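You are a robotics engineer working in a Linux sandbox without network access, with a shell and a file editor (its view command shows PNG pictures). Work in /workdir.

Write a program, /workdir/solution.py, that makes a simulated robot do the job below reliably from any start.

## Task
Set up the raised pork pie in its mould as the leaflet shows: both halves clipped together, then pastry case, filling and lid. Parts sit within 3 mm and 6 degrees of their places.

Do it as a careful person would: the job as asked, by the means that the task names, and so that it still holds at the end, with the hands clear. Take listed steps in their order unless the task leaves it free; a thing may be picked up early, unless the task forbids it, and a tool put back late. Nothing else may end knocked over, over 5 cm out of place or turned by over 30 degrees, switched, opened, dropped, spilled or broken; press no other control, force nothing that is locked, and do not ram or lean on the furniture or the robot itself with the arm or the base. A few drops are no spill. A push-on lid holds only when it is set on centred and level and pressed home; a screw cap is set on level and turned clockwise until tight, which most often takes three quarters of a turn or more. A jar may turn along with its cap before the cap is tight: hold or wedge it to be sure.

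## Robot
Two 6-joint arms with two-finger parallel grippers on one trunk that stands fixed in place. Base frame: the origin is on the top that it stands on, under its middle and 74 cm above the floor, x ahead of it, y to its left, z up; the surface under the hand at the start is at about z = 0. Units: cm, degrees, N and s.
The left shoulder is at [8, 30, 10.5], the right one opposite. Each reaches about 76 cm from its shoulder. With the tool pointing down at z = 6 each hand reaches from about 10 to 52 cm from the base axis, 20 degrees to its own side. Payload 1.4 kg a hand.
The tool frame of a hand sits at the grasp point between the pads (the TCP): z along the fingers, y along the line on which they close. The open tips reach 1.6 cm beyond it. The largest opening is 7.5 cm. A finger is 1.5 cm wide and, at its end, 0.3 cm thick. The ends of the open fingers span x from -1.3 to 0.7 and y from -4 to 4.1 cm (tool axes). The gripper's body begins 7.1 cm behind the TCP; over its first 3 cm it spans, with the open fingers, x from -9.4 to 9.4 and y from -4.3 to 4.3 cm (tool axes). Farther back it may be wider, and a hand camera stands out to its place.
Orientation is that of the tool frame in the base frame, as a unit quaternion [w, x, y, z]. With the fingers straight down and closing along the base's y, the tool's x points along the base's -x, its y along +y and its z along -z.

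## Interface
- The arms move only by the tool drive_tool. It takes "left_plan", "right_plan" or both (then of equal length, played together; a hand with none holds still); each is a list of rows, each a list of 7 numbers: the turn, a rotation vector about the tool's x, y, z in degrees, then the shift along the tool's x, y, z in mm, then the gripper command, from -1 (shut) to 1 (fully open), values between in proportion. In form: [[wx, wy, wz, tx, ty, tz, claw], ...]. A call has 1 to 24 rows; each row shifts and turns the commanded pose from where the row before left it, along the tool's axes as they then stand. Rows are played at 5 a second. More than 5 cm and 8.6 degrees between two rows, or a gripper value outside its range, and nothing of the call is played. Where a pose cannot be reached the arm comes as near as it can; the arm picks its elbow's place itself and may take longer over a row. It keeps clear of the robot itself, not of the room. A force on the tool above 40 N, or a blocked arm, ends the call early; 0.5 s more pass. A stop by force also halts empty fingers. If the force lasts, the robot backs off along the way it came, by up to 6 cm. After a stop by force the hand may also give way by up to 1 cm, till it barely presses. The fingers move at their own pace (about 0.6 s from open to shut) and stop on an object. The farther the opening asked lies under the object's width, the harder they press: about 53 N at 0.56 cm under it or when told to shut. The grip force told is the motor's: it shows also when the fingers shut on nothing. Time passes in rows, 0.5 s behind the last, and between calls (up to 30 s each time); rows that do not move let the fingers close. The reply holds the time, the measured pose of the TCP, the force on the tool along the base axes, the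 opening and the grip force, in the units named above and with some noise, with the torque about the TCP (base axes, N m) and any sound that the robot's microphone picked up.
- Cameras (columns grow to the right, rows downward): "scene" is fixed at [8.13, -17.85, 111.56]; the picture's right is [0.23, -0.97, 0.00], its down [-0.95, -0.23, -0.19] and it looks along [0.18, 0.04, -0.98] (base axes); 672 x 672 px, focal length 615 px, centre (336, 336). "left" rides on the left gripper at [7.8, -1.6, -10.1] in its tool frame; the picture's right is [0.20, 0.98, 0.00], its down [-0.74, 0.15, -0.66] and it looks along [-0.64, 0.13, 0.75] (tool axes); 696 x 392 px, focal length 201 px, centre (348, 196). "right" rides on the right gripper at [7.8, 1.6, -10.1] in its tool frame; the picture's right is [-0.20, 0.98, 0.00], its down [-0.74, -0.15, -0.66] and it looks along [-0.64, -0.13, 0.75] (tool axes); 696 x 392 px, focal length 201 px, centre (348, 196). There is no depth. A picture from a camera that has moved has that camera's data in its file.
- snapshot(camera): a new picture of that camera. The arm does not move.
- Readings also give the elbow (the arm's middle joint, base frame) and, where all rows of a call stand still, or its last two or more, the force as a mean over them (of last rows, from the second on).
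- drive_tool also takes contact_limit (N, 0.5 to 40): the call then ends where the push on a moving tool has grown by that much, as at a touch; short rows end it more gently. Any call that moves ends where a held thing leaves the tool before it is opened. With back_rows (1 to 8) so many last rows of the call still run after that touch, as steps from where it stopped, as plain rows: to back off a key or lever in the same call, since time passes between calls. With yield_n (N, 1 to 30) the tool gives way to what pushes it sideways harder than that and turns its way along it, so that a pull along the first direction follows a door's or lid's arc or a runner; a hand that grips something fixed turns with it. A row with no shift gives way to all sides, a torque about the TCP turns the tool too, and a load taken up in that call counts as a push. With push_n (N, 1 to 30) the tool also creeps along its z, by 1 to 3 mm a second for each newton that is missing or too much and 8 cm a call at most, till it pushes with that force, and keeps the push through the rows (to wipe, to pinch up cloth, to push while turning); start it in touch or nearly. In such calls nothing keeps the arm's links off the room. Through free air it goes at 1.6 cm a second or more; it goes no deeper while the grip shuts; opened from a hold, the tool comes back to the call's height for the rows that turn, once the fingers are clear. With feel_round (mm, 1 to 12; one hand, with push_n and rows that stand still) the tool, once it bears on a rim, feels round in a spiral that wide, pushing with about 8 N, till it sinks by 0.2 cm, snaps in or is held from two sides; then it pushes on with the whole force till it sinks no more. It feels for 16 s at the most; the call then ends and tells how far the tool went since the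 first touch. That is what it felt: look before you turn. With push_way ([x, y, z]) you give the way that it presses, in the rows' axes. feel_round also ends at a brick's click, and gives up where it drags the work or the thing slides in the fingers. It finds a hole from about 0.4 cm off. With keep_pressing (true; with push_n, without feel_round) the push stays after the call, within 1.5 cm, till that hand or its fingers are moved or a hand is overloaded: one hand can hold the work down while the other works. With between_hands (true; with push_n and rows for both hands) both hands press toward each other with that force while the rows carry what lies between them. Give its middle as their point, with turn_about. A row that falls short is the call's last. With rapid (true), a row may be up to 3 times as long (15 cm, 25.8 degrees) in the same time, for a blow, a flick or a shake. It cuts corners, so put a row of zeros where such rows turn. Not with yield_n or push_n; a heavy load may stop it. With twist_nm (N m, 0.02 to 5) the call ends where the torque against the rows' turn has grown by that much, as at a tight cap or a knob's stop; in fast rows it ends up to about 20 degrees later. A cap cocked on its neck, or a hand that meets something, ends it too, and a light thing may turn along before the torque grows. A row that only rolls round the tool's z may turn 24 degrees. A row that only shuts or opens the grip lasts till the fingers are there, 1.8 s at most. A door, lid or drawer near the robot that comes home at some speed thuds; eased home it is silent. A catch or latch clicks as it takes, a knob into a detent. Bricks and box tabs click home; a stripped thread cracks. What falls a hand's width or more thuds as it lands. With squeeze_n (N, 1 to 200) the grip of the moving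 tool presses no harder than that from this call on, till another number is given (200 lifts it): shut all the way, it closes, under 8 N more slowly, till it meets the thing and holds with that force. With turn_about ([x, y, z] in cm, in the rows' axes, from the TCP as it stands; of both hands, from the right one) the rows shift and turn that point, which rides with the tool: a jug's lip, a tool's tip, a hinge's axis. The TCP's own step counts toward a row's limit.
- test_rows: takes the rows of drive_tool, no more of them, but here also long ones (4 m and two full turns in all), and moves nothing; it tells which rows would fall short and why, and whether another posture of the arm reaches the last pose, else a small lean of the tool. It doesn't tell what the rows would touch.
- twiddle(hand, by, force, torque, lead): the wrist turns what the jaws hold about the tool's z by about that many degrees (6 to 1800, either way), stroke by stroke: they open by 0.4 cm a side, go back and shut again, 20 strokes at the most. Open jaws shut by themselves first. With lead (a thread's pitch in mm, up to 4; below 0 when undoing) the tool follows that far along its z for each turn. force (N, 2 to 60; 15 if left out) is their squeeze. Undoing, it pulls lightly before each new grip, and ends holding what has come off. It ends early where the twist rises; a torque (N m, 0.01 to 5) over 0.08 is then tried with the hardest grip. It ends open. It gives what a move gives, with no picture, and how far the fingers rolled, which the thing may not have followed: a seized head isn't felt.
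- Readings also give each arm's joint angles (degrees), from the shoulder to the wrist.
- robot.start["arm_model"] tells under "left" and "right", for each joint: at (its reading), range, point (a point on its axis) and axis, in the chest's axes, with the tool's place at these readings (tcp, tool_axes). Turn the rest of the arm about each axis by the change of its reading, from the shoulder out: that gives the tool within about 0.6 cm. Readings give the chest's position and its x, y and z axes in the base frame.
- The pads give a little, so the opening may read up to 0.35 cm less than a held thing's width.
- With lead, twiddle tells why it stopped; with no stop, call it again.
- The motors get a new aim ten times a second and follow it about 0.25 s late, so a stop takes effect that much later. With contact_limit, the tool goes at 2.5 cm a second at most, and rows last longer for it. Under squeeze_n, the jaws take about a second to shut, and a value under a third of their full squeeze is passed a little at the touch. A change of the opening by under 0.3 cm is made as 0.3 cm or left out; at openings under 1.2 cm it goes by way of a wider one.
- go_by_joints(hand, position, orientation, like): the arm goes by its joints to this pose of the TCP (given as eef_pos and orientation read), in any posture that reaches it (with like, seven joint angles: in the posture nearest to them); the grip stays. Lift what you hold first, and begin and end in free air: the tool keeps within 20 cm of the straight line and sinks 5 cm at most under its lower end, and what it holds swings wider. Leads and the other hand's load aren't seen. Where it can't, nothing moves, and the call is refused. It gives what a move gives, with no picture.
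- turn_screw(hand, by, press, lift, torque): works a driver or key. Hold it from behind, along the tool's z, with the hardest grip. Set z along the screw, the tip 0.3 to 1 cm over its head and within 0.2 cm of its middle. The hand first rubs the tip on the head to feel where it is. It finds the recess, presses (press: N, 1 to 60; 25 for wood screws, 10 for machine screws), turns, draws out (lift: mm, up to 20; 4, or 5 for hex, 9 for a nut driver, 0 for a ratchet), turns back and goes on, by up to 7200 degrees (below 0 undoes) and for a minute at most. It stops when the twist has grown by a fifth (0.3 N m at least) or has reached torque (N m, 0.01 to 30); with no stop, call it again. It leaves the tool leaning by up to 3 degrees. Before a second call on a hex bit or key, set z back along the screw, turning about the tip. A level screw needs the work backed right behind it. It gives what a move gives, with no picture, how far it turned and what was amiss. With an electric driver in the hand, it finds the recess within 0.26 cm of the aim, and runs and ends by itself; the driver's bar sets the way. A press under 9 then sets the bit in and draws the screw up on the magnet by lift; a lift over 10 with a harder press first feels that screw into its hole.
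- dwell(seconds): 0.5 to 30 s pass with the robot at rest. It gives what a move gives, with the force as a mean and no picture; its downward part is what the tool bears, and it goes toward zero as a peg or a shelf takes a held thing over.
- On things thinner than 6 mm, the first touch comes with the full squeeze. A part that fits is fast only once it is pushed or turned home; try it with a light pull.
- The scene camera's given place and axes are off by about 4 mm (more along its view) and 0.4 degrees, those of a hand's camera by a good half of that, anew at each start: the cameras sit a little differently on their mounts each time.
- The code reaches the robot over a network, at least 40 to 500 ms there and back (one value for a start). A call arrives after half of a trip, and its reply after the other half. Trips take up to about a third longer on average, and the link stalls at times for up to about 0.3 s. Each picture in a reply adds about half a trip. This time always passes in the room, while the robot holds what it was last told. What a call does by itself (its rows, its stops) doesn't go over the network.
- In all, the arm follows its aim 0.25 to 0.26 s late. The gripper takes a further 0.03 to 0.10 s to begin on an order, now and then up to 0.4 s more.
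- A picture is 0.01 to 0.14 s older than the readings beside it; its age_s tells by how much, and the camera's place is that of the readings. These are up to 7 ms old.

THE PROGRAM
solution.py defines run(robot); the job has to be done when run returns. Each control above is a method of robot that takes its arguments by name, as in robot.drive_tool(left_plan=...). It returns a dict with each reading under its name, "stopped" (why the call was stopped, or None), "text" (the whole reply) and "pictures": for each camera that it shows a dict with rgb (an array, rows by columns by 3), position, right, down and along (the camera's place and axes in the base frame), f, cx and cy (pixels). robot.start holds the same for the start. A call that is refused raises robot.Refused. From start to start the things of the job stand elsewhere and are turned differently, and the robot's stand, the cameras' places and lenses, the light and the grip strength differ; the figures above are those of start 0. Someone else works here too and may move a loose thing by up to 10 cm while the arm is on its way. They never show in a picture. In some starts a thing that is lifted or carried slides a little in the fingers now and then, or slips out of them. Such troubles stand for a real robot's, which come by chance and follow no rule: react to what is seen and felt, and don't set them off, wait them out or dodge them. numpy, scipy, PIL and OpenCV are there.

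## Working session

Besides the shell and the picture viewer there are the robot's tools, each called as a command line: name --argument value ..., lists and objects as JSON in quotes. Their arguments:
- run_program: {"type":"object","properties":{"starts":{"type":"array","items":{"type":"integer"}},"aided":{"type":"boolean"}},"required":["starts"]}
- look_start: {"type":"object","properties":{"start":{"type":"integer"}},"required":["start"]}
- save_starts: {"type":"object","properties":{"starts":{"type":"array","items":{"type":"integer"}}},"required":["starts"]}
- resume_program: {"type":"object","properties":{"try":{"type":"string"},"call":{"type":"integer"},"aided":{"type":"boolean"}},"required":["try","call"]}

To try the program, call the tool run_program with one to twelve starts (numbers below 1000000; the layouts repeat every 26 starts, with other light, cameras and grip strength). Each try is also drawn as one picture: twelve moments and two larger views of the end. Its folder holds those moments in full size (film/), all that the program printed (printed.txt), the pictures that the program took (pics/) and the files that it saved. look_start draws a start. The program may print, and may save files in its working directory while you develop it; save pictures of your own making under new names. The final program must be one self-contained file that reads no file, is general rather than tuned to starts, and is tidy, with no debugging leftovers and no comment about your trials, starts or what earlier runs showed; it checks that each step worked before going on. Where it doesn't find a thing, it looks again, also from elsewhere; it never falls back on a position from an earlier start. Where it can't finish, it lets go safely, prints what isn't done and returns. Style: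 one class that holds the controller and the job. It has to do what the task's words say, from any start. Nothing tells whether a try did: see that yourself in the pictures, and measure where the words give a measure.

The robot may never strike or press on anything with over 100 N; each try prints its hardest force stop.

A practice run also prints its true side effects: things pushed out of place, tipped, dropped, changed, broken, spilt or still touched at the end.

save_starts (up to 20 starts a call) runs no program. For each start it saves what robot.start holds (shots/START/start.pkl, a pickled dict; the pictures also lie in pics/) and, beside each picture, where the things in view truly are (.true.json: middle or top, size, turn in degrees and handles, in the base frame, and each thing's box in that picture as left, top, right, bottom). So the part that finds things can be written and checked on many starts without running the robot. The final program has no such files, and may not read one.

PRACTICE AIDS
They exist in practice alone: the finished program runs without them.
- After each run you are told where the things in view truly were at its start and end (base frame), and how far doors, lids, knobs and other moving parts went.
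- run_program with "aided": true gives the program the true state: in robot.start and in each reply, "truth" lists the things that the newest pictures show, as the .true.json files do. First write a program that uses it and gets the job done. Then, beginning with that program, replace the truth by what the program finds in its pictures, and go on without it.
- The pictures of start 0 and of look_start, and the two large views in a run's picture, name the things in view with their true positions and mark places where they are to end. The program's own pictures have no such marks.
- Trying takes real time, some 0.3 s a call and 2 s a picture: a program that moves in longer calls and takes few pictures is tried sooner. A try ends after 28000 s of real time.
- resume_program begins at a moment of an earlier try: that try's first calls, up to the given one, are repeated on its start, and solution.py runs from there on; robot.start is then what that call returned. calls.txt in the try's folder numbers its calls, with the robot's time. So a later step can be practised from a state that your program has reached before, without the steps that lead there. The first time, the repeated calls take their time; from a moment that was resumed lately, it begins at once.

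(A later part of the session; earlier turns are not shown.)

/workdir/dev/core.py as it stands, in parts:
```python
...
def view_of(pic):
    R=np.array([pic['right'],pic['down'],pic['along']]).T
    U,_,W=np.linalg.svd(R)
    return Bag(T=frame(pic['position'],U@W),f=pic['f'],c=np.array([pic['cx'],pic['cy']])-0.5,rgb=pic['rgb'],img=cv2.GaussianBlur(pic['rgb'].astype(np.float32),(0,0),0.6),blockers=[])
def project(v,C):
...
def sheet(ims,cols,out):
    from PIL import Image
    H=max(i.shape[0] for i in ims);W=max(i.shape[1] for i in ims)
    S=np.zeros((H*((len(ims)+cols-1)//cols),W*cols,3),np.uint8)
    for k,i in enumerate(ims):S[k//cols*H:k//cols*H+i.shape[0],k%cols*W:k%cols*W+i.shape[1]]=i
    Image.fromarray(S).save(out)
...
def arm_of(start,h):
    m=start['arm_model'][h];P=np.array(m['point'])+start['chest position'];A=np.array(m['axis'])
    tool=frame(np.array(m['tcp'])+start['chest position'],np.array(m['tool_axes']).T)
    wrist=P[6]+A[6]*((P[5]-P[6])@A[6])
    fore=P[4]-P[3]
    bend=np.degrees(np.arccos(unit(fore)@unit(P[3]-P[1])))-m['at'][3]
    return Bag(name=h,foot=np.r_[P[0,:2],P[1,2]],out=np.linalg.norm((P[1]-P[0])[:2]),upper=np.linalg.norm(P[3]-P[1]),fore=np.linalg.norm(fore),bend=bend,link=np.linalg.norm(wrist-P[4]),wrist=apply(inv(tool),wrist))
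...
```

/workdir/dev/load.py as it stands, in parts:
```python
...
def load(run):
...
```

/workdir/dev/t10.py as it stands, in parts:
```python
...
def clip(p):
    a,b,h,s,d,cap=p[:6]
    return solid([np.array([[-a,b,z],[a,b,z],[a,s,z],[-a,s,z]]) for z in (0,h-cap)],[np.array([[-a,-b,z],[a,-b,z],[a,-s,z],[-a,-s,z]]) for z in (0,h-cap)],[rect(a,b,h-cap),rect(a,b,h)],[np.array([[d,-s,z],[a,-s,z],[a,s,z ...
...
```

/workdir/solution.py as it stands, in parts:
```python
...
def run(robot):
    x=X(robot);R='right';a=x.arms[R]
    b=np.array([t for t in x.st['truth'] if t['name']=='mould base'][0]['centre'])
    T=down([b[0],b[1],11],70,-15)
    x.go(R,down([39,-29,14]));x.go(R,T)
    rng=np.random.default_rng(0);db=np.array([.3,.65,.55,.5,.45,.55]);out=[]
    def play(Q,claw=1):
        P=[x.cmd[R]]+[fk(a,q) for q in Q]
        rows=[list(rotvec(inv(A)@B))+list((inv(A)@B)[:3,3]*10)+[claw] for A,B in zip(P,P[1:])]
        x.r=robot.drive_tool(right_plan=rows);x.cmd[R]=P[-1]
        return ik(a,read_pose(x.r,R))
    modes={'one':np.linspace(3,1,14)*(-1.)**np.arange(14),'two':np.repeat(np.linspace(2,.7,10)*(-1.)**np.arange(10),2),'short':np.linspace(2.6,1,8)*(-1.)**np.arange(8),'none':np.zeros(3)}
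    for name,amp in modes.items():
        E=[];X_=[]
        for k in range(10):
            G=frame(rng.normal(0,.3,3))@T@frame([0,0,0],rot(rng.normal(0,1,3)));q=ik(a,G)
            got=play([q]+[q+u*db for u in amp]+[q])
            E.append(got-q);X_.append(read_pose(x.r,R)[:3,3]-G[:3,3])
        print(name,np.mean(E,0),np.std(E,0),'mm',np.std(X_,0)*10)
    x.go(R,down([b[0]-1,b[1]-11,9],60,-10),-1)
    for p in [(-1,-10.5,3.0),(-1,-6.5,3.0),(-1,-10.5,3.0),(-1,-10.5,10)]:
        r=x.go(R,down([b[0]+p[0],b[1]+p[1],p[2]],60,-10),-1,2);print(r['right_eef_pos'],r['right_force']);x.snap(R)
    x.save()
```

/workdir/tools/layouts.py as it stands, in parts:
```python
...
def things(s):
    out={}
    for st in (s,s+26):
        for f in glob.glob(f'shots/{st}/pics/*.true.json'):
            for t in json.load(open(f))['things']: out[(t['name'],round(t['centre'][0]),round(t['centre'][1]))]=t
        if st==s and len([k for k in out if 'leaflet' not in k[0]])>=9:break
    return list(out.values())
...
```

```bash
cd /workdir; sed -i 's/db=np.array(\[.3,.65,.55,.5,.45,.55\])/db=np.array([.3,.65,-.55,.5,.45,.55])/' solution.py
```

```text
(no output)
```

run_program --starts '[4]' --aided true

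```text
start 4: the program ran to its end; ended at 150 s after 51 calls; force stops 0; side effects: none; picture: runs/011_start4/film.png
truly, at the start (base frame, cm): mould half middle [23.5, -9.3, 4.1], turned 1.0 degrees; mould half middle [44.3, -23.1, 4.1], turned -96.0 degrees; mould clip middle [24.5, -19.0, 4.3], turned -90.0 degrees; mould clip middle [24.5, -45.0, 4.3], turned -90.0 degrees; pastry case middle [45.4, -40.5, 4.3], turned -109.0 degrees; pork filling middle [23.6, -33.6, 3.6], turned -139.0 degrees; pastry lid middle [33.5, -52.0, 3.7], turned -90.0 degrees; mould base middle [34.0, -32.0, 1.9], turned -90.0 degrees; red prep board middle [34.0, -32.0, 1.8], turned -90.0 degrees
truly, at the end (base frame, cm): mould half middle [23.5, -9.3, 4.1], turned 1.0 degrees; mould half middle [44.3, -23.1, 4.1], turned -95.0 degrees; mould clip middle [24.5, -19.0, 4.3], turned -90.0 degrees; mould clip middle [24.5, -45.0, 4.3], turned -90.0 degrees; pastry case middle [45.4, -40.5, 4.3], turned -109.0 degrees; pork filling middle [23.6, -33.6, 3.6], turned -139.0 degrees; pastry lid middle [33.5, -52.0, 3.7], turned -90.0 degrees; red prep board middle [34.0, -32.0, 1.8], turned -90.0 degrees; mould base middle [34.0, -30.9, 1.9], turned -90.0 degrees; pork pie leaflet middle [64.4, -32.0, 13.3], turned -91.0 degrees
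one [ 0.    0.13  0.08 -0.11  0.06 -0.07] [0.11 0.09 0.08 0.14 0.08 0.19] mm [0.8  0.57 0.34]
two [-0.04  0.18  0.1  -0.17 -0.03 -0.09] [0.1  0.13 0.18 0.23 0.11 0.14] mm [0.85 0.33 0.58]
short [ 0.02  0.04  0.34 -0.38  0.02  0.06] [0.12 0.18 0.16 0.1  0.1  0.14] mm [0.72 0.52 0.53]
none [-0.07  0.    0.39 -0.38 -0.1  -0.03] [0.26 0.48 0.49 0.34 0.33 0.42] mm [0.86 1.32 0.49]
[33.2, -42.73, 3.29] [-0.3, -0.2, -0.1]
[33.46, -39.64, 3.12] [1.4, -2.2, 2.2]
[33.02, -42.2, 3.14] [-0.5, 1.7, 0.5]
[32.77, -42.11, 9.56] [-0.5, 0.7, -1.2]
```

```bash
cd /workdir; cat dev/t10.py; python3 - <<'E'
import pickle,sys
sys.path.insert(0,'dev')
from core import *
st=pickle.load(open('shots/0/start.pkl','rb'));print(arm_of(st,'right'));print(st['arm_model']['right']['range'])
st,log=pickle.load(open('runs/009_start27/log.pkl','rb'))
print([(i,e['h'],e['tag']) for i,e in enumerate(log)])
ims=[e['pic']['rgb'] for e in log if e['tag'] in('half','case','lid','lidlow')]
sheet([ims[i] for i in (0,2,4,6,8,len(ims)-3,len(ims)-2,len(ims)-1)],2,'/tmp/a.png')
E
```

```text
from load import *
import sys
st,l8,B=load('008_start1');st,l9,B=load('009_start27')
log=[e for e in l8+l9 if e['h']!='scene' and e['s']>.28 and np.sqrt(np.diag(np.linalg.inv(e['H']))[3:]).max()<.25]
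fin=solid([np.array([[b,0,k],[f,0,k],[f,t,k],[b,t,k]]) for k,b,f,t in zip([1.8,-.4,-4,-7],[-.9,-2.4,-5,-9],[.8,.9,1.1,1.3],[.5,.8,2.2,2.4])])
body=solid([rect(5.3,5.2,-5.8,c=(-4.2,0)),rect(5.3,5.2,-14,c=(-4.2,0))])
for e in log:
    Tt=e['v'].T@inv(e['M']);w=e['r'][e['h']+'_gripper_width']
    e['v'].blockers=[(fin,Tt@np.diag([1,s,1,1.])@frame([0,w/2-.2,0])) for s in(1,-1)]+[(body,Tt)]
def go(name,make,p0,T,cue=None,tags=None,show=(0,1,2),ps=.15,keep=None):
    obs=[]
    for e in log:
        C=apply(inv(e['v'].T),T[:3,3]);p=project(e['v'],C)
        if e['tag'] in tags and np.linalg.norm(C)<26 and C[2]>5 and 30<p[0]<666 and 20<p[1]<330:obs.append((e['v'],lambda x:T@frame(x[:3],rot(x[3:])),0))
    p,x=shape_fit(make,p0,ps,obs,1,[.05,.05,.01,.05,.05,.5],cue,reaches=(2,1.5,1,1,1),keep=keep)
    print(name,len(obs),p,x)
    ims=[]
    for k in show:
        v=obs[k%len(obs)][0];q=project(v,apply(inv(v.T)@T,make(p).V));c=(q.min(0)+q.max(0))/2;r=(q.max(0)-q.min(0)).max()/2+4
        sc=int(np.ceil(250/r));x0,y0=np.maximum(0,c-r).astype(int)
        im=draw(v,[(make(p),obs[0][1](x[0]))],sc,(x0,y0,int(x0+2*r),int(y0+2*r)));ims.append(cv2.resize(im,(480,int(480*im.shape[0]/im.shape[1])),interpolation=cv2.INTER_AREA))
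    return ims
ims=[]
go('case',lambda p:solid([oval(p[0]-p[5],p[1]-p[5],0),oval(p[0],p[1],p[6]),oval(p[0],p[1],5.6),oval(p[2],p[3],5.6),oval(p[2],p[3],p[4])]),[4.4,3,4.0,2.6,.5,.15,.3],frame([41.2,-16.7,1.5],rot([0,0,64])),tags=['case','lid','fill'],show=(0,2,9,12))
go('fill',lambda p:solid([oval(p[0]-p[2],p[1]-p[2],0),oval(p[0],p[1],p[3]),oval(p[0],p[1],4.1-p[4]),oval(p[0]-p[5],p[1]-p[5],4.1)],crease=60),[3.7,2.3,.3,.4,.4,.4],frame([37.9,-26,1.5],rot([0,0,6])),tags=['case','lid','fill'],show=(0,2,4,6))
def lid(p):
    return solid([oval(p[0],p[1],p[2]),oval(p[0],p[1],p[3])],[oval(p[4],p[4],p[3],6)@rot([0,0,p[6]]).T,oval(p[4],p[4],p[5],6)@rot([0,0,p[6]]).T])
go('lid',lid,[4.5,3.1,.5,1.1,1.05,2.8,0],frame([28.5,-22,2.3],rot([0,0,-90])),tags=['lid','lidlow'],show=(0,4,8,-1),ps=.3)
def half(p):
    a,b,t,tf,h=p[:5];u=np.radians(np.linspace(0,180,21))[1:-1]
    inner=[(6.6,0),(a,0)]+[(a*np.cos(k),b*np.sin(k)) for k in u]+[(-a,0),(-6.6,0)]
    outer=[(6.6,tf),(a+t,tf)]+[((a+t)*np.cos(k),(b+t)*np.sin(k)) for k in u]+[(-a-t,tf),(-6.6,tf)]
    return solid([np.array([[*i,0],[*o,0],[*o,h],[*i,h]]) for i,o in zip(inner,outer)])
ims+=go('half',half,[4.5,3.1,.2,.2,5.2],frame([40.5,.3,1.5],rot([0,0,128]))@frame([0,-1.65,0]),tags=['half','case','gripper'],show=(0,3,5,-1))
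def clip(p):
    a,b,h,s,d,cap=p[:6]
    return solid([np.array([[-a,b,z],[a,b,z],[a,s,z],[-a,s,z]]) for z in (0,h-cap)],[np.array([[-a,-b,z],[a,-b,z],[a,-s,z],[-a,-s,z]]) for z in (0,h-cap)],[rect(a,b,h-cap),rect(a,b,h)],[np.array([[d,-s,z],[a,-s,z],[a,s,z],[d,s,z]]) for z in (0,h-cap)])
ims+=go('clip',clip,[.8,.6,5.6,.3,.5,.4],frame([19.5,-15,1.5],rot([0,0,-90])),tags=['clip','lid'],show=(0,1,2,3),ps=.1)
sheet(ims,4,'/tmp/a.png')
namespace(name='right', foot=array([  6.01, -30.  ,  10.51]), out=np.float64(2.0041207548448767), upper=np.float64(26.395304506673156), fore=np.float64(25.232488977506755), bend=np.float64(-13.754338762183778), link=np.float64(7.3954395694891355), wrist=array([-4.40445472e+00, -1.42601175e-03, -1.66344267e+01]))
[[-148.0, 173.0], [-88.0, 118.0], [0.0, 0.0], [2.0, 175.0], [-88.0, 88.0], [2.0, 178.0], [-118.0, 118.0]]
[(0, 'left', 'gripper'), (1, 'right', 'gripper'), (2, 'left', 'gripper'), (3, 'right', 'gripper'), (4, 'left', 'gripper'), (5, 'right', 'gripper'), (6, 'left', 'gripper'), (7, 'right', 'gripper'), (8, 'left', 'gripper'), (9, 'right', 'gripper'), (10, 'right', 'half'), (11, 'right', 'half'), (12, 'right', 'case'), (13, 'right', 'case'), (14, 'right', 'case'), (15, 'right', 'case'), (16, 'right', 'case'), (17, 'right', 'case'), (18, 'right', 'lid'), (19, 'right', 'lid'), (20, 'right', 'lid'), (21, 'right', 'lid'), (22, 'right', 'lid'), (23, 'right', 'lid'), (24, 'right', 'lidlow')]
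```

View /tmp/a.png

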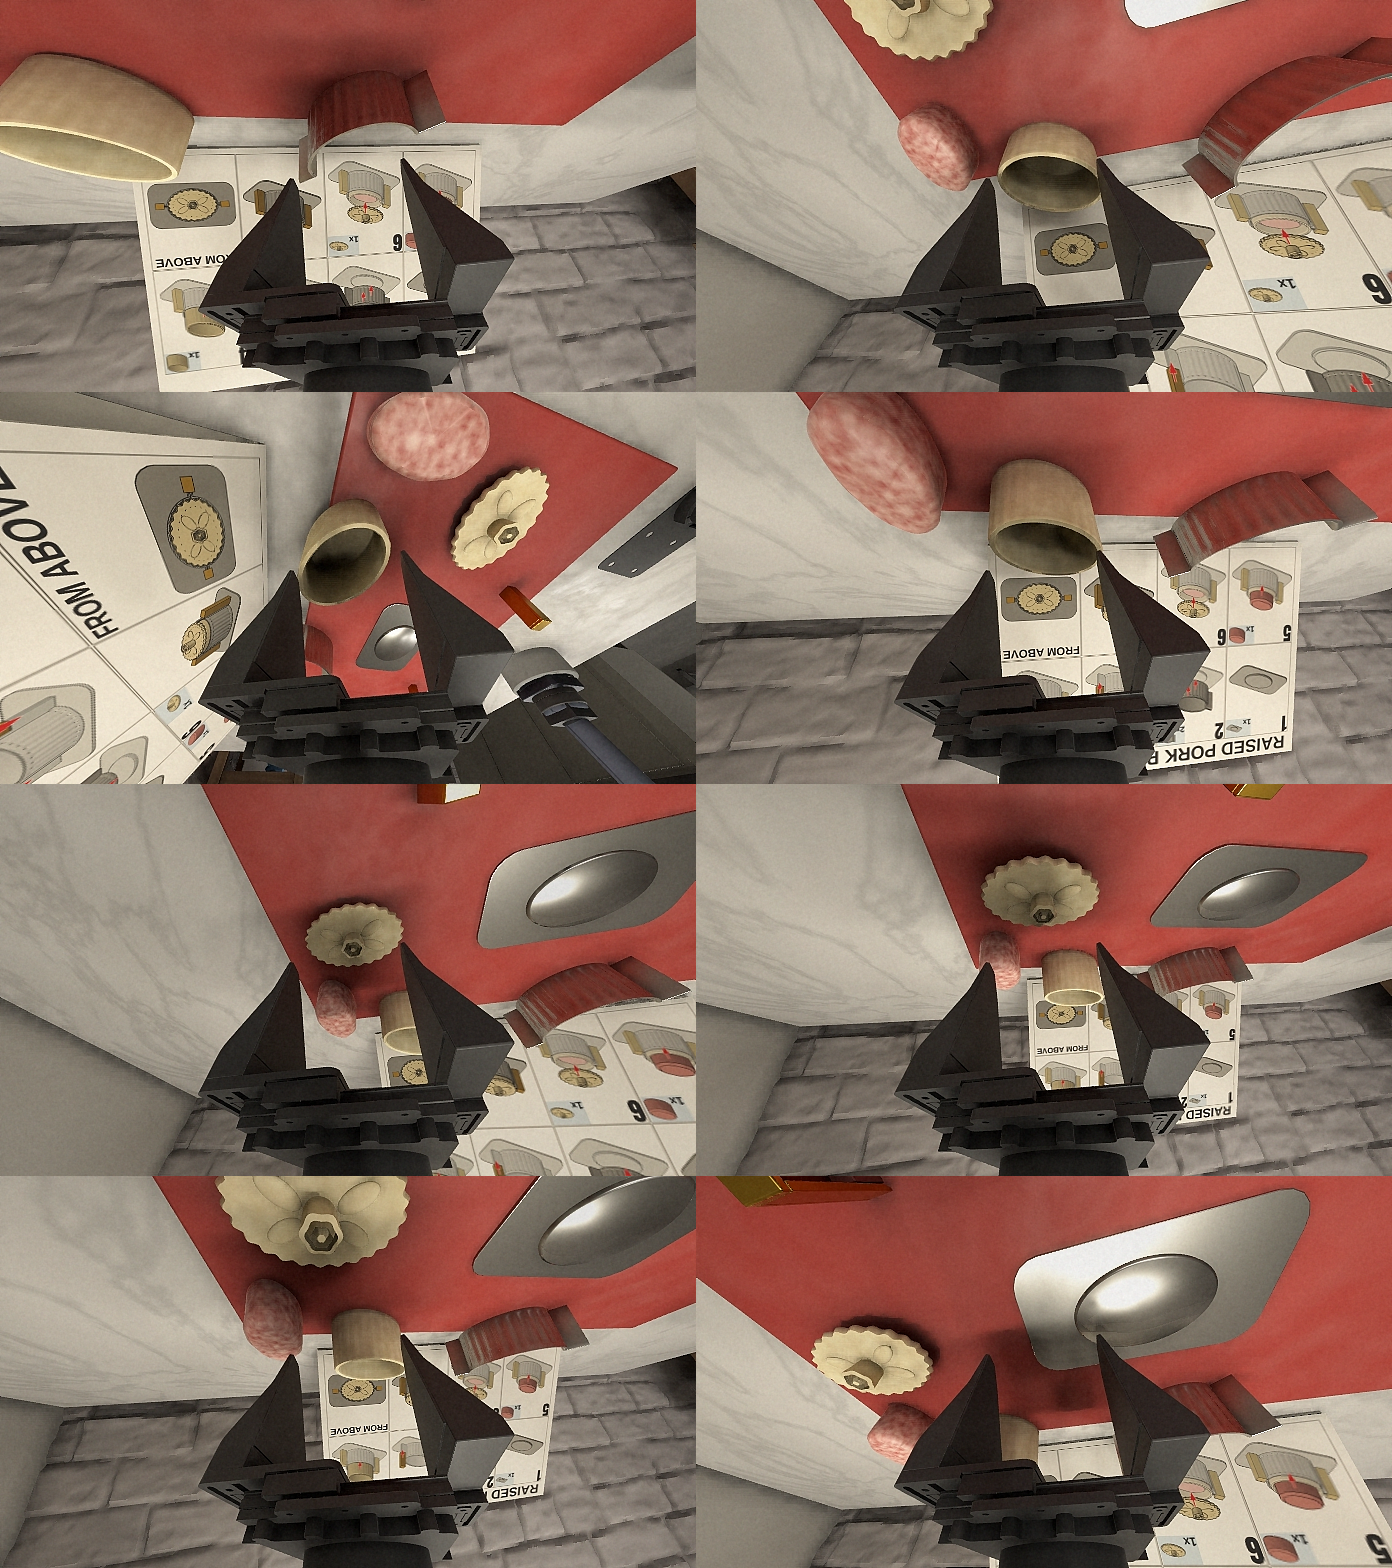

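```bash
mkdir -p /workdir/src; cd /workdir/src; cat > a_geometry.py <<'E'
"""Sets up a raised pork pie: two mould halves, two clips, pastry case, filling and lid.

Things are found by laying the outlines of their shapes on the edges in the pictures. Each
picture from a hand also locates that hand over the red board, which corrects the arm's
readings. Lengths are in cm, angles in degrees, and a pose is a 4 x 4 matrix.
"""
import itertools
import math
from types import SimpleNamespace as Record

import cv2
import numpy as np
from scipy.spatial.transform import Rotation


# ---------------------------------------------------------------- poses

def rot(vector):
    return cv2.Rodrigues(np.radians(np.asarray(vector, float)))[0]


def rotvec(pose):
    return np.degrees(Rotation.from_matrix(pose[:3, :3]).as_rotvec())


def frame(position=(0, 0, 0), turn=None):
    pose = np.eye(4)
    pose[:3, 3] = position
    if turn is not None:
        pose[:3, :3] = rot(turn)
    return pose


def spin(x=0, y=0, z=0):
    return frame(turn=(x, y, z))


def shift(x=0, y=0, z=0):
    return frame((x, y, z))


def inv(pose):
    inverse = np.eye(4)
    inverse[:3, :3] = pose[:3, :3].T
    inverse[:3, 3] = -pose[:3, :3].T @ pose[:3, 3]
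    return inverse


def apply(pose, points):
    return np.asarray(points) @ pose[:3, :3].T + pose[:3, 3]


def norm(vectors):
    return np.linalg.norm(vectors, axis=-1)


def unit(vectors):
    return vectors / (norm(vectors)[..., None] + 1e-12)


def turned_about(pose, point, turn):
    """The pose turned by a rotation vector of the room about a point of the room."""
    return frame(point, turn) @ frame(-np.asarray(point)) @ pose


def apart(first, second):
    """Distance and angle between two poses."""
    step = inv(first) @ second
    return norm(step[:3, 3]), norm(rotvec(step))


def heading(pose):
    return math.degrees(math.atan2(pose[1, 0], pose[0, 0]))


def tilt(pose):
    return math.degrees(math.acos(np.clip(pose[2, 2], -1, 1)))


def levelled(pose, height):
    return frame((*pose[:2, 3], height), (0, 0, heading(pose)))


def ramp(value, low, high):
    return np.clip((value - low) / (high - low), 0, 1)


# ---------------------------------------------------------------- arms

# Joints: turret, shoulder, elbow, wrist pitch, wrist side, wrist roll.
JOINT_LOW = np.array([-140, -80, 28, -88, -88, -118.0])
JOINT_HIGH = np.array([140, 110, 170, 88, 88, 118.0])
FRICTION = np.array([0.3, 0.6, 0.55, 0.5, 0.45, 0.55])  # how far a joint trails its aim
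POINTING_DOWN = np.diag([-1.0, 1, -1, 1])


def arm_geometry(start, side):
    model = start['arm_model'][side]
    points = np.array(model['point']) + start['chest position']
    tool = frame(np.array(model['tcp']) + start['chest position'])
    tool[:3, :3] = np.array(model['tool_axes']).T
    roll_axis = np.array(model['axis'][6])
    wrist = points[6] + roll_axis * ((points[5] - points[6]) @ roll_axis)
    upper, fore = points[3] - points[1], points[4] - points[3]
    return Record(foot=np.r_[points[0, :2], points[1, 2]], out=norm((points[1] - points[0])[:2]),
                  upper=norm(upper), fore=norm(fore), link=norm(wrist - points[4]),
                  bend=math.degrees(math.acos(unit(upper) @ unit(fore))) - model['at'][3],
                  wrist=apply(inv(tool), wrist))


def joints_for(arm, pose):
    """Joint angles for a pose of the tool; out of reach, the elbow comes out past its limit."""
    x, y, z = (pose[:3, :3] @ arm.wrist + pose[:3, 3] - arm.foot).tolist()
    turret = math.atan2(y, x)
    c, s = math.cos(turret), math.sin(turret)
    radial, sideways, up = (np.array([[c, s, 0], [-s, c, 0], [0, 0, 1]]) @ pose[:3, :3]).tolist()
    pitch = (math.atan2(radial[2], up[2]) + 0.5) % math.tau - 0.5
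    c, s = math.cos(pitch), math.sin(pitch)
    side = -math.asin(max(-1, min(1, sideways[2])))
    roll = math.atan2(s * up[1] - c * radial[1], c * radial[0] - s * up[0])
    reach, rise = math.hypot(x, y) - arm.out - arm.link * s, z - arm.link * c
    fold = (reach ** 2 + rise ** 2 - arm.upper ** 2 - arm.fore ** 2) / (2 * arm.upper * arm.fore)
    fold = math.acos(max(-1, min(1, fold)))
    shoulder = math.atan2(reach, rise) - math.atan2(
        arm.fore * math.sin(fold), arm.upper + arm.fore * math.cos(fold))
    elbow = fold - math.radians(arm.bend)
    return np.degrees([turret, shoulder, elbow, pitch - shoulder - elbow, side, roll])


def links_at(arm, joints):
    """Frames of the upper arm, forearm, wrist link and tool."""
    upper = frame(arm.foot, (0, 0, joints[0])) @ frame((arm.out, 0, 0), (0, joints[1], 0))
    fore = upper @ frame((0, 0, arm.upper), (0, joints[2] + arm.bend, 0))
    link = fore @ frame((0, 0, arm.fore), (0, joints[3] - arm.bend, 0))
    wrist = link @ frame((0, 0, arm.link), (joints[4], 0, 0)) @ spin(z=joints[5])
    return upper, fore, link, wrist @ frame(-arm.wrist)


def tool_at(arm, joints):
    return links_at(arm, joints)[-1]


def slack(arm, pose):
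    """How far the joint nearest to a limit is from it at this pose."""
    joints = joints_for(arm, pose)
    return min((joints - JOINT_LOW).min(), (JOINT_HIGH - joints).min())


def within_reach(arm, pose, margin=3):
    """The pose, leaning away from the arm's foot as far as it takes to reach it."""
    away = unit((pose[:3, 3] - arm.foot)[:2])
    for lean in range(0, 46, 3):
        leaning = turned_about(pose, pose[:3, 3], (lean * away[1], -lean * away[0], 0))
        if slack(arm, leaning) >= margin:
            return leaning
    return pose


def poses_between(arm, start, end, shares):
    """Poses on the way: the tool swings round the arm's foot and turns as the joints do."""
    ends = []
    for pose in (start, end):
        x, y, z = pose[:3, 3] - arm.foot
        ends.append(np.r_[math.atan2(y, x), math.hypot(x, y), z, joints_for(arm, pose)])
    poses = []
    for share in shares:
        bearing, radius, height, *joints = ends[0] + share * (ends[1] - ends[0])
        pose = tool_at(arm, joints)
        pose[:3, 3] = arm.foot + (radius * math.cos(bearing), radius * math.sin(bearing), height)
        poses.append(within_reach(arm, pose, margin=0))
    return poses


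E
cat > b_shapes.py <<'E'
# ---------------------------------------------------------------- shapes

def oval(a, b, z, corners=32):
    angles = np.arange(corners) * math.tau / corners
    return np.c_[a * np.cos(angles), b * np.sin(angles), np.full(corners, z)]


def rounded(a, b, z, radius):
    angles = np.radians(np.concatenate([90 * k + np.linspace(0, 90, 5) for k in range(4)]))
    signs = np.repeat([(1, 1), (-1, 1), (-1, -1), (1, -1)], 5, axis=0)
    points = signs * (a - radius, b - radius) + radius * np.c_[np.cos(angles), np.sin(angles)]
    return np.c_[points, np.full(20, z)]


def oblong(x0, x1, y0, y1, z):
    return np.array([(x0, y0, z), (x1, y0, z), (x1, y1, z), (x0, y1, z)], float)


def block(x0, x1, y0, y1, z0, z1):
    return [oblong(x0, x1, y0, y1, z0), oblong(x0, x1, y0, y1, z1)]


def solid(*lofts, crease=35, cue=None, rim_only=False):
    """A mesh of closed pieces, each skinned over a list of rings.

    The cue rates the colours on both sides of an edge in a picture as this thing's border.
    """
    corners, faces = np.zeros((0, 3)), np.zeros((0, 3), int)
    for rings in lofts:
        n, points = len(rings[0]), np.vstack(rings)
        last = len(points) - n
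        skin = [(0, i + 1, i) for i in range(1, n - 1)]
        skin += [(last, last + i, last + i + 1) for i in range(1, n - 1)]
        for a in range(last):
            b = a - a % n + (a + 1) % n
            skin += [(a, b, b + n), (a, b + n, a + n)]
        skin = np.array(skin)
        if np.linalg.det(points[skin]).sum() < 0:
            skin = skin[:, ::-1]
        corners, faces = np.vstack([corners, points]), np.vstack([faces, skin + len(corners)])
    a, b, c = corners[faces].transpose(1, 0, 2)
    normals = unit(np.cross(b - a, c - a))
    neighbours = {}
    for index, face in enumerate(faces.tolist()):
        for i in range(3):
            neighbours.setdefault(tuple(sorted((face[i], face[i - 1]))), []).append(index)
    edges, sides = np.array(list(neighbours)), np.array(list(neighbours.values()))
    flatness = (normals[sides[:, 0]] * normals[sides[:, 1]]).sum(1)
    bent = flatness < 0.99999
    middle = (corners.min(0) + corners.max(0)) / 2
    return Record(corners=corners, faces=faces, normals=normals, levels=(normals * a).sum(1),
                  edges=edges[bent], sides=sides[bent], cue=cue, rim_only=rim_only,
                  sharp=flatness[bent] < math.cos(math.radians(crease)),
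                  middle=middle, size=np.ptp(corners, axis=0), radius=norm(corners - middle).max())


def surface_points(mesh, spacing=0.4):
    points = []
    for a, b, c in mesh.corners[mesh.faces]:
        steps = np.linspace(0, 1, int(max(norm(b - a), norm(c - a)) / spacing * 1.5) + 2)
        u, v = (grid.ravel()[:, None] for grid in np.meshgrid(steps, steps))
        points.append(a + u * (b - a) + u * v * (c - b))
    points = np.vstack(points)
    return points[np.unique(np.round(points / spacing), axis=0, return_index=True)[1]]


def redness(colour):
    return (colour[..., 0] - np.maximum(colour[..., 1], colour[..., 2])) / (colour[..., 0] + 12)


def yellowness(colour):
    return (np.minimum(colour[..., 0], colour[..., 1]) - colour[..., 2]) / (colour[..., 0] + 12)


def is_red(colour):
    return ramp(redness(colour), 0.22, 0.36)


def is_pastry(colour):
    return ramp(yellowness(colour), 0.08, 0.15) * ramp(redness(colour), 0.32, 0.22)


def is_meat(colour):
    red = redness(colour)
    return ramp(red, 0.1, 0.17) * ramp(red, 0.48, 0.38) * ramp(yellowness(colour), 0.14, 0.08)


def is_brass(colour):
    return ramp(yellowness(colour), 0.1, 0.2)


def is_steel(colour):
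    return 1 - is_pastry(colour)


def board_border(inside, outside):
    darker = ramp(outside[..., 0] / (inside[..., 0] + 1), 0.85, 0.72)
    return is_red(inside) * np.maximum(1 - is_red(outside), darker)


def plate_border(inside, outside):
    return (1 - is_red(inside)) * (0.3 + 0.7 * is_red(outside))


def meat_border(inside, outside):
    return is_meat(inside) * (1 - 0.7 * is_meat(outside))


def finger_border(inside, outside):
    return ramp(inside.max(-1), 110, 80) * ramp(outside.max(-1) - inside.max(-1), 10, 30)


def half_mesh():
    angles = np.linspace(0, math.pi, 21)[1:-1]
    inner = [(6.6, 0), (4.5, 0), *zip(4.5 * np.cos(angles), 3.1 * np.sin(angles))]
    outer = [(6.6, 0.2), (4.7, 0.2), *zip(4.7 * np.cos(angles), 3.3 * np.sin(angles))]
    inner += [(-4.5, 0), (-6.6, 0)]
    outer += [(-4.7, 0.2), (-6.6, 0.2)]
    return solid([np.array([(*i, 0), (*o, 0), (*o, 5.2), (*i, 5.2)]) for i, o in zip(inner, outer)])


def finger_mesh(side):
    sections = [(1.59, -0.48, 0.33, 0.31), (1.44, -0.77, 0.57, 0.24), (-0.4, -2.24, 0.55, 0.57),
                (-2, -3.27, 0.67, 0.91), (-4, -4.73, 0.64, 1.82)]
    return solid([oblong(back, front, 0, side * thick, z) for z, back, front, thick in sections],
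                 cue=finger_border, rim_only=True)


def hand_boxes(opening):
    """Low and high corners of boxes that enclose the fingers, body, camera and wrist."""
    boxes = [(-9.6, 1.1, -5.2, 5.2, -12, -5.8), (1.1, 10, -4, 4, -13, -7.6),
             (-9, 0, -4.5, 4.5, -22, -12)]
    for back, thick, z0, z1 in [(-1.1, 0.33, 1, 1.6), (-1.7, 0.45, 0.3, 1), (-2.2, 0.6, -0.4, 0.3),
                                (-3.3, 0.9, -2, -0.4), (-4.8, 1.8, -4, -2), (-9.6, 2, -5.8, -4)]:
        near, far = opening / 2, opening / 2 + thick
        boxes += [(back, 0.65, near, far, z0, z1), (back, 0.65, -far, -near, z0, z1)]
    boxes = np.array(boxes)
    return boxes[:, 0::2], boxes[:, 1::2]


def pinches(point, across, depth, opening, cost=0, leans=(-10, 0, -20, 10, -30, -45)):
    """Ways to close the fingers along the heading `across`, `depth` deep below a top point."""
    side_view = np.array([(back + share * (0.57 - back), 0, z) for share in (0, 1)
                          for z in np.arange(1.5, -2, -0.05) for back in [0.8 * z - 1.92]])
    grips = []
    for lean, turn in itertools.product(leans, (-90, 90)):
        tool = POINTING_DOWN @ spin(y=lean)
        x, _, z = apply(tool, side_view).T
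        touching = x[z < z.min() + depth]
        tool[:3, 3] = -(touching.min() + touching.max()) / 2, 0, -z.min() - depth
        grips.append(Record(pose=frame(point, (0, 0, across + turn)) @ tool, opening=opening,
                            cost=cost + ((lean + 8) / 15) ** 2))
    return grips


def laid_over(grips, turn):
    return [Record(pose=turn @ grip.pose, opening=grip.opening, cost=grip.cost) for grip in grips]


def half_grips():
    grips = []
    for angle, cost in [(90, 0), (70, 2), (110, 2), (50, 6), (130, 6)]:
        c, s = math.cos(math.radians(angle)), math.sin(math.radians(angle))
        across = math.degrees(math.atan2(s / 3.2, c / 4.6))
        grips += pinches((4.6 * c, 3.2 * s, 5.2), across, 2.2, 2.6, cost)
    return grips


def kind(name, mesh, tint, **traits):
    """What all things of one sort share.

    twins: turns that leave it looking the same; lying: its turn when it has fallen on its side;
    grips, lying_grips: poses of the tool on it; squeeze: N; width: between the shut fingers.
    """
    defaults = dict(twins=[np.eye(4), spin(z=180)], lying=None, grips=[], lying_grips=[])
    return Record(name=name, mesh=mesh, tint=tint, points=surface_points(mesh),
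                  **{**defaults, **traits})


BOARD_TOP = 1.5
BOARD = solid(block(-28, 28, -14, 14, 1.49, BOARD_TOP), cue=board_border, rim_only=True)
BOARD_ROUGH = solid(block(-28, 28, -14, 14, 0, BOARD_TOP), rim_only=True,
                    cue=lambda inside, outside: is_red(inside) * (1 - is_red(outside)))
FINGERS = {side: finger_mesh(side) for side in (1, -1)}
FINGER_COVER = solid([oblong(back, front, -thick, thick, z) for z, back, front, thick in [
    (1.75, -0.8, 0.7, 0.28), (-0.4, -2.4, 0.75, 0.42), (-4, -5, 0.9, 1.2), (-7, -9, 1.3, 1.4)]])
HAND_COVER = solid(block(-9.6, 1.2, -5.6, 5.6, -21, -5.6))
LINK_COVER = solid(block(-5.5, 5.5, -5.5, 5.5, -5, 30))
ON_ITS_SIDE = spin(x=90)

BASE = kind('mould base', solid([rounded(8, 4.5, 0.39, 2), rounded(8, 4.5, 0.4, 2)],
                                cue=plate_border, rim_only=True), lambda colour: 1 - is_red(colour))
HALF = kind('mould half', half_mesh(), is_steel, twins=[np.eye(4)], lying=ON_ITS_SIDE,
            grips=half_grips(), squeeze=200, width=0.2,
            lying_grips=laid_over(pinches((0, -2.6, 3.3), 90, 1.2, 7.0), inv(ON_ITS_SIDE)))
CLIP = kind('mould clip', solid(block(-0.8, 0.8, -0.6, 0.6, 0, 5.6)), is_brass, twins=[np.eye(4)],
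            lying=spin(y=90), grips=pinches((0, 0, 5.6), 90, 1.8, 3.0), squeeze=200, width=1.2)
CASE = kind('pastry case', solid([oval(4.4, 3, 0), oval(4.4, 3, 5.6), oval(4, 2.6, 5.6),
                                  oval(4, 2.6, 0.5)]), is_pastry, lying=ON_ITS_SIDE,
            grips=pinches((0, 0, 5.6), 90, 1.4, 7.5), squeeze=5, width=6.0,
            lying_grips=laid_over(pinches((0, -2.8, 3), 90, 2.6, 7.4), inv(ON_ITS_SIDE)))
FILLING = kind('pork filling', solid([oval(3.3, 1.9, 0), oval(3.67, 2.27, 0.4), oval(3.67, 2.27, 3.7),
                                      oval(3.3, 1.9, 4.1)], cue=meat_border, rim_only=True),
               is_meat, lying=ON_ITS_SIDE, grips=pinches((0, 0, 4.1), 90, 1.5, 6.6), squeeze=5,
               width=4.54,
               lying_grips=laid_over(pinches((0, -2.05, 2.27), 90, 2.2, 6.2), inv(ON_ITS_SIDE)))
LID = kind('pastry lid', solid([oval(4.5, 3.1, 0.7), oval(4.5, 3.1, 1.3)],
                               [oval(1, 1, 1.3, 6), oval(1, 1, 2.8, 6)]), is_pastry,
           grips=[grip for across in (90, 30, 150) for grip in pinches((0, 0, 2.8), across, 1.2, 4)],
           squeeze=5, width=1.73)


E
cat > c_vision.py <<'E'
# ---------------------------------------------------------------- pictures

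def white_balance(rgb):
    """Gains that make the light, nearly colourless parts of a picture grey."""
    pixels = rgb[::4, ::4].reshape(-1, 3).astype(np.float32)
    bright = pixels.max(1)
    pale = pixels[(bright > 70) & (bright < 245) & (pixels.min(1) > 0.65 * bright)]
    gains = np.median(pale.mean(1, keepdims=True) / pale, axis=0) if len(pale) > 50 else np.ones(3)
    return gains.astype(np.float32)


def view_of(picture, gains):
    """A picture with its camera. `riders` (camera's frame) and `blockers` hide what is behind."""
    pose = frame(picture['position'])
    u, _, w = np.linalg.svd(np.array([picture['right'], picture['down'], picture['along']]).T)
    pose[:3, :3] = u @ w
    image = cv2.GaussianBlur(picture['rgb'].astype(np.float32) * gains, (0, 0), 0.6)
    return Record(pose=pose, focal=picture['f'], image=image, riders=[], blockers=[],
                  centre=np.array([picture['cx'], picture['cy']]) - 0.5)


def pixels_of(view, points):
    """Where points of the camera's frame lie in the picture."""
    return points[..., :2] / np.maximum(points[..., 2:], 0.5) * view.focal + view.centre


def sample(image, pixels):
    pixels = pixels.astype(np.float32)
    return cv2.remap(image, pixels[..., 0], pixels[..., 1], cv2.INTER_LINEAR,
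                     borderMode=cv2.BORDER_REPLICATE)


def hidden_by(mesh, pose, points):
    """Which points lie behind the mesh; both are given in the camera's frame."""
    hidden = np.zeros(len(points), bool)
    near = norm(np.cross(unit(points), apply(pose, mesh.middle))) < mesh.radius
    if near.any():
        facing = mesh.normals @ inv(pose)[:3, 3] - mesh.levels > 1e-3
        triangles = apply(pose, mesh.corners)[mesh.faces[facing]]
        shares = np.linalg.inv(triangles.transpose(0, 2, 1)).reshape(-1, 3) @ points[near].T
        shares = shares.reshape(len(triangles), 3, near.sum())
        behind = shares.sum(1) > 1 + 0.12 / norm(points[near])
        hidden[near] = ((shares.min(1) > 0) & behind).any(0)
    return hidden


def in_sight(view, points, blockers):
    """Which points of the room show in the picture."""
    to_camera = inv(view.pose)
    points = apply(to_camera, points)
    pixels = pixels_of(view, points)
    limits = np.array(view.image.shape[1::-1]) - 4
    shown = (points[:, 2] > 2) & (pixels > 3).all(1) & (pixels < limits).all(1)
    for mesh, pose in view.riders + [(mesh, to_camera @ pose) for mesh, pose in blockers]:
        shown[shown] = ~hidden_by(mesh, pose, points[shown])
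    return shown


def outline(view, mesh, pose, step=3.0):
    """Points, `step` pixels apart, and directions along the edges that face the camera."""
    eye = apply(inv(pose), view.pose[:3, 3])
    facing = (mesh.normals @ eye > mesh.levels)[mesh.sides]
    drawn = facing[:, 0] != facing[:, 1]
    if not mesh.rim_only:
        drawn |= mesh.sharp & facing.any(1)
    starts, ends = mesh.corners[mesh.edges[drawn]].transpose(1, 0, 2)
    lengths = norm(ends - starts) * view.focal / np.maximum(norm((starts + ends) / 2 - eye), 8)
    along = np.r_[0, np.cumsum(lengths)]
    marks = np.arange(step / 2, along[-1], step)
    edge = np.searchsorted(along, marks) - 1
    points = starts[edge] + ((marks - along[edge]) / lengths[edge])[:, None] * (ends - starts)[edge]
    directions = unit(ends - starts)[edge]
    outward = mesh.normals[mesh.sides[drawn]].sum(1)[edge]
    directions[(np.cross(points - eye, directions) * outward).sum(1) < 0] *= -1
    unhidden = ~hidden_by(mesh, inv(view.pose) @ pose, apply(inv(view.pose) @ pose, points))
    return points[unhidden], directions[unhidden]


def edge_normals(view, pose, points, directions):
    """The outline's points in the camera's frame, and its outward normals in the picture."""
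    pose = inv(view.pose) @ pose
    points = apply(pose, points)
    return points, unit(np.cross(points, directions @ pose[:3, :3].T)[:, :2])


def nearest_edges(view, pixels, normals, reach, cue):
    """How far along each normal the best edge lies, and how clear it is (0 to 1)."""
    steps = np.arange(-2 * reach - 3, 2 * reach + 3.01, 0.5)
    line = pixels[:, None] + steps[:, None] * normals[:, None]
    aside = normals[:, None, ::-1] * (1, -1)
    colours = sum(sample(view.image, line + side * aside) for side in (-1, 0, 1)) / 3
    slope = norm(colours[:, 2:] - colours[:, :-2])
    before, here, after = slope[:, 2:-4], slope[:, 3:-3], slope[:, 4:-2]
    clarity = here / (here + 8) * ((here >= before) & (here > after) & (here > 2.5))
    if cue:
        clarity = clarity * cue(colours[:, :-8], colours[:, 8:])
    steps = steps[4:-4]
    best = np.arange(len(pixels)), (clarity * np.exp(-0.5 * (steps / reach) ** 2)).argmax(1)
    curve = np.minimum(before[best] - 2 * here[best] + after[best], -1e-3)
    between = np.clip(0.25 * (before[best] - after[best]) / curve, -0.25, 0.25)
    return steps[best[1]] + between, clarity[best]


def body(mesh, pose, doubt, pivot=None, start=None):
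    """An unknown pose: `doubt` is its spread along and about the axes of the pivot frame."""
    if pivot is None:
        pivot = frame(apply(pose, mesh.middle))
    return Record(mesh=mesh, guess=pose, pose=pose if start is None else start, pivot=pivot,
                  weight=1 / np.square(doubt), support=0.0, shown=0.0)


def pixel_rates(view, mover, points, normals):
    """How far the points move along the normals for each cm and degree of the mover."""
    to_pivot = inv(mover.pivot) @ view.pose
    rates = np.c_[normals, -(normals * points[:, :2]).sum(1) / points[:, 2]]
    rates = rates * (view.focal / points[:, 2:]) @ to_pivot[:3, :3].T
    return np.c_[rates, np.radians(np.cross(apply(to_pivot, points), rates))]


def fit(view, bodies, reaches, camera=None):
    """Moves the bodies, and the camera if it is given as one, till outlines and edges agree.

    Each body is left with its `support` by edges and the share of its outline that is `shown`.
    """
    movers = bodies + ([camera] if camera else [])
    weights = np.concatenate([mover.weight for mover in movers])
    for turn, reach in enumerate(reaches):
        if turn % 3 == 0:
            for one in bodies:
                points, directions = outline(view, one.mesh, one.pose)
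                others = [(other.mesh, other.pose) for other in bodies if other is not one]
                shown = in_sight(view, apply(one.pose, points), view.blockers + others)
                one.outline = points[shown], directions[shown]
                one.shown, one.support = shown.sum() / max(len(shown), 1), 0.0
        seen, rates, offsets, clarities = [], [], [], []
        for index, one in enumerate(bodies):
            if len(one.outline[0]) < 4:
                continue
            points, normals = edge_normals(view, one.pose, *one.outline)
            offset, clarity = nearest_edges(view, pixels_of(view, points), normals, reach,
                                            one.mesh.cue)
            rate = np.zeros((len(points), len(weights)))
            rate[:, 6 * index:6 * index + 6] = pixel_rates(view, one, points, normals)
            if camera:
                rate[:, -6:] = -pixel_rates(view, camera, points, normals)
            seen.append(one)
            rates.append(rate)
            offsets.append(offset)
            clarities.append(clarity)
        if not seen:
            return
        rate, offset, clarity = (np.concatenate(rows) for rows in (rates, offsets, clarities))
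        strays = [inv(mover.pivot) @ mover.pose @ inv(mover.guess) @ mover.pivot for mover in movers]
        stray = np.concatenate([np.r_[pose[:3, 3], rotvec(pose)] for pose in strays])
        step = np.zeros(len(weights))
        for scale in (1, 0.6, 0.4):
            trust = clarity / (reach * (1 + ((offset - rate @ step) / (scale * reach)) ** 2)) ** 2
            step = np.linalg.solve((rate.T * trust) @ rate + np.diag(weights),
                                   (rate.T * trust) @ offset - weights * stray)
        for mover, move in zip(movers, step.reshape(-1, 6)):
            mover.pose = mover.pivot @ frame(move[:3], move[3:]) @ inv(mover.pivot) @ mover.pose
        if camera:
            view.pose = camera.pose
        for one, rate, offset, clarity in zip(seen, rates, offsets, clarities):
            one.support = np.mean(clarity * np.exp(-0.5 * ((offset - rate @ step) / 0.7) ** 2))


def tint_share(view, kind, pose):
    """How much of what shows of a thing at this pose has its colour."""
    points = apply(pose, kind.mesh.middle + 0.92 * (kind.points[::7] - kind.mesh.middle))
    points = points[in_sight(view, points, view.blockers)]
    if not len(points):
        return 0.0
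    pixels = pixels_of(view, apply(inv(view.pose), points))
    return float(kind.tint(sample(view.image, pixels[None])).mean())


def edge_maps(view, known, blur):
    """Clarity of edges in eight directions, leaving out those of the known things."""
    free = np.ones(view.image.shape[:2], np.float32)
    to_camera = inv(view.pose)
    for mesh, pose in view.riders + [(mesh, to_camera @ pose) for mesh, pose in known]:
        corners = apply(pose, mesh.corners)
        if corners[:, 2].min() > 1:
            hull = cv2.convexHull(pixels_of(view, corners).round().astype(np.int32))
            cv2.fillConvexPoly(free, hull, 0)
    free = cv2.erode(free, np.ones((3, 3)))
    dx, dy = (cv2.Sobel(view.image, cv2.CV_32F, *order) / 8 for order in ((1, 0), (0, 1)))
    slopes = np.array([norm(dx * math.cos(angle) + dy * math.sin(angle))
                       for angle in np.arange(8) * math.pi / 8])
    strongest = slopes.max(0) + 1e-6
    clarity = ramp(slopes / strongest, 0.75, 0.97) * ramp(strongest, 1.5, 14) ** 0.7 * free
    maps = [cv2.GaussianBlur(layer, (0, 0), blur) for layer in clarity.astype(np.float32)]
    return np.array(maps) - 0.7 * np.mean(maps, axis=0), free


def likely_poses(view, kind, spots, known, ground, count):
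    """The poses near the spots, standing or lying, that best explain edges and colours."""
    distance = norm(np.mean(spots, axis=0) - view.pose[:3, 3])
    edges, free = edge_maps(view, known, blur=max(1.0, 0.22 * view.focal / distance))
    tint = kind.tint(view.image) * free
    limits = np.array(tint.shape[::-1]) - 1
    to_camera = inv(view.pose)
    grid = np.array([(x, y, 0) for x in np.arange(-1.8, 2, 0.4) for y in np.arange(-1.8, 2, 0.4)])
    inner = kind.points[::max(1, len(kind.points) // 25)]
    rests = [(np.eye(4), 360 // len(kind.twins))] + [(kind.lying, 180)] * (kind.lying is not None)

    def lookup(points, offsets):
        pixels = pixels_of(view, points + (offsets @ to_camera[:3, :3].T)[:, None])
        return np.clip(pixels.round().astype(int), 0, limits).transpose(2, 0, 1)[::-1]

    found = []
    for spot, (rest, span) in itertools.product(spots, rests):
        rest = rest @ frame(-kind.mesh.middle)
        rest = shift(z=-apply(rest, kind.mesh.corners)[:, 2].min()) @ rest
        offsets = grid + np.outer(ground(spot + grid) - spot[2], (0, 0, 1))
        for yaw in range(0, span, 10):
            pose = frame(spot, (0, 0, yaw)) @ rest
            points, normals = edge_normals(view, pose, *outline(view, kind.mesh, pose,
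                                                                0.6 * view.focal / distance))
            layers = np.round(np.arctan2(normals[:, 1], normals[:, 0]) * 8 / math.pi).astype(int) % 8
            scores = edges[(layers, *lookup(points, offsets))].sum(1) / max(len(points), 1)
            scores *= 0.1 + tint[tuple(lookup(apply(to_camera @ pose, inner), offsets))].mean(1)
            found.append((scores.max(), frame(offsets[scores.argmax()]) @ pose))
    best = []
    for _, pose in sorted(found, key=lambda entry: -entry[0]):
        gaps = [apart(pose, other) for other in best]
        if all(gap > 1.5 or angle > 25 for gap, angle in gaps):
            best.append(pose)
            if len(best) == count:
                break
    return best


E
cat a_geometry.py b_shapes.py c_vision.py > ../dev/pie.py; cd ../dev; python3 - <<'E'
import time;t=time.time()
from pie import *
print(time.time()-t)
import pickle,json,core
np.set_printoptions(precision=2,suppress=True,linewidth=200)
st=pickle.load(open('../shots/0/start.pkl','rb'));a=arm_geometry(st,'right');rng=np.random.default_rng(0)
for i in range(4):
    q=rng.uniform([-60,0,40,-40,-60,-100],[60,50,100,60,60,100]);print(np.abs(joints_for(a,tool_at(a,q))-q).max())
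for k in (BASE,HALF,CLIP,CASE,FILLING,LID):print(k.name,len(k.points),len(k.mesh.faces),len(k.grips))
# colour statistics
S={}
for s in range(40):
    st=pickle.load(open(f'../shots/{s}/start.pkl','rb'));p=st['pictures']['scene'];g=white_balance(p['rgb']);v=view_of(p,g)
    for t in json.load(open(f'../shots/{s}/pics/000_scene.true.json'))['things']:
        c=np.array(t['centre']);n=t['name']
        if 'board' in n:c=c+[-12,0,0]
        if 'clip' in n:c=c+[0,0,2.8]
        if 'lid' in n:c=c+[0,2.5,0]
        if 'base' in n:c=c+[0,6.5,0]
        q=pixels_of(v,apply(inv(v.pose),c[None]))
        x,y=q[0].round().astype(int)
        if min(x,y)<3:continue
        col=v.image[y-1:y+2,x-1:x+2].mean((0,1))
        S.setdefault(n,[]).append([redness(col),yellowness(col),col[0]])
for n,x in S.items():print(n,np.percentile(x,[10,25,50,75,95],axis=0).T.tolist().__repr__()[:0],*np.percentile(x,[10,25,50,75,95],axis=0).T)
E
```

```text
0.923088788986206
6.394884621840902e-14
7.105427357601002e-15
7.993605777301127e-15
1.4210854715202004e-14
mould base 923 76 0
mould half 910 180 60
mould clip 186 12 12
pastry case 2220 252 12
pork filling 890 252 12
pastry lid 703 144 36
mould half  [0.01 0.36 0.4  0.43 0.49] [0.   0.01 0.02 0.03 0.04] [ 69.93  91.41 103.61 120.52 147.29]
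mould clip  [-0.04  0.01  0.16  0.33  0.55] [0.02 0.08 0.18 0.33 0.47] [107.34 140.95 173.66 227.81 241.93]
pastry case  [0.06 0.06 0.07 0.07 0.08] [0.14 0.16 0.16 0.17 0.18] [ 98.3  118.83 131.69 141.04 174.24]
pork filling  [-0.03  0.17  0.21  0.25  0.3 ] [-0.03  0.02  0.03  0.03  0.04] [117.11 147.98 173.03 196.83 224.79]
pastry lid  [0.04 0.05 0.05 0.06 0.06] [0.15 0.15 0.15 0.16 0.16] [173.58 188.59 198.32 219.32 235.08]
mould base  [-0.11 -0.07 -0.03 -0.01  0.06] [-0.11 -0.07 -0.03  0.    0.03] [146.87 211.17 233.87 242.21 250.1 ]
red prep board  [0.38 0.43 0.45 0.47 0.49] [0.01 0.01 0.02 0.02 0.02] [131.39 140.08 152.85 160.19 178.91]
pork pie leaflet  [-0.    0.    0.01  0.01  0.02] [0.01 0.02 0.02 0.04 0.04] [143.36 165.   180.31 197.6  227.24]
pie box leaflet  [-0.03 -0.03 -0.03 -0.03 -0.03] [-0.03 -0.03 -0.03 -0.03 -0.03] [173.13 173.13 173.13 173.13 173.13]
```

```bash
cd /workdir; python3 - <<'E'
import json,collections
c=collections.defaultdict(list)
for s in range(40):
    for t in json.load(open(f'shots/{s}/pics/000_scene.true.json'))['things']:c[(t['name'],tuple(t['size']))].append(s)
for k,v in c.items():print(k,len(v),v if len(v)<6 else '')
for t in json.load(open(f'shots/22/pics/000_scene.true.json'))['things']:print(t['name'],t['centre'],t['yaw'])
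E
ls -la src dev/pie.py
```

```text
('mould half', (13.2, 3.3, 5.2)) 80 
('mould clip', (1.6, 1.2, 5.6)) 80 
('pastry case', (8.8, 6.0, 5.6)) 40 
('pork filling', (7.4, 4.6, 4.1)) 40 
('pastry lid', (9.2, 6.4, 2.8)) 40 
('mould base', (16.0, 9.0, 0.7)) 39 
('red prep board', (56.0, 28.0, 3.5)) 39 
('pork pie leaflet', (42.0, 19.3, 26.5)) 20 
('pie box leaflet', (42.0, 19.3, 26.5)) 1 [38]
mould half [25.7, 4.2, 4.1] 167.0
mould half [45.9, -12.1, 4.1] 80.0
mould clip [24.5, -9.0, 4.3] -90.0
mould clip [24.5, -35.0, 4.3] -90.0
pastry case [46.6, -30.8, 4.3] 90.0
pork filling [28.0, -54.2, 2.3] -1.0
pastry lid [33.5, -42.0, 3.7] -90.0
-rw-r--r-- 1 agent agent 27738 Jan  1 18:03 dev/pie.py

src:
total 40
drwxr-xr-x 2 agent agent  4096 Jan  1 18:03 .
drwxr-xr-x 9 agent agent  4096 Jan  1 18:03 ..
-rw-r--r-- 1 agent agent  6085 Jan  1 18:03 a_geometry.py
-rw-r--r-- 1 agent agent  9636 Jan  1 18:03 b_shapes.py
-rw-r--r-- 1 agent agent 12017 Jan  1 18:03 c_vision.py
```

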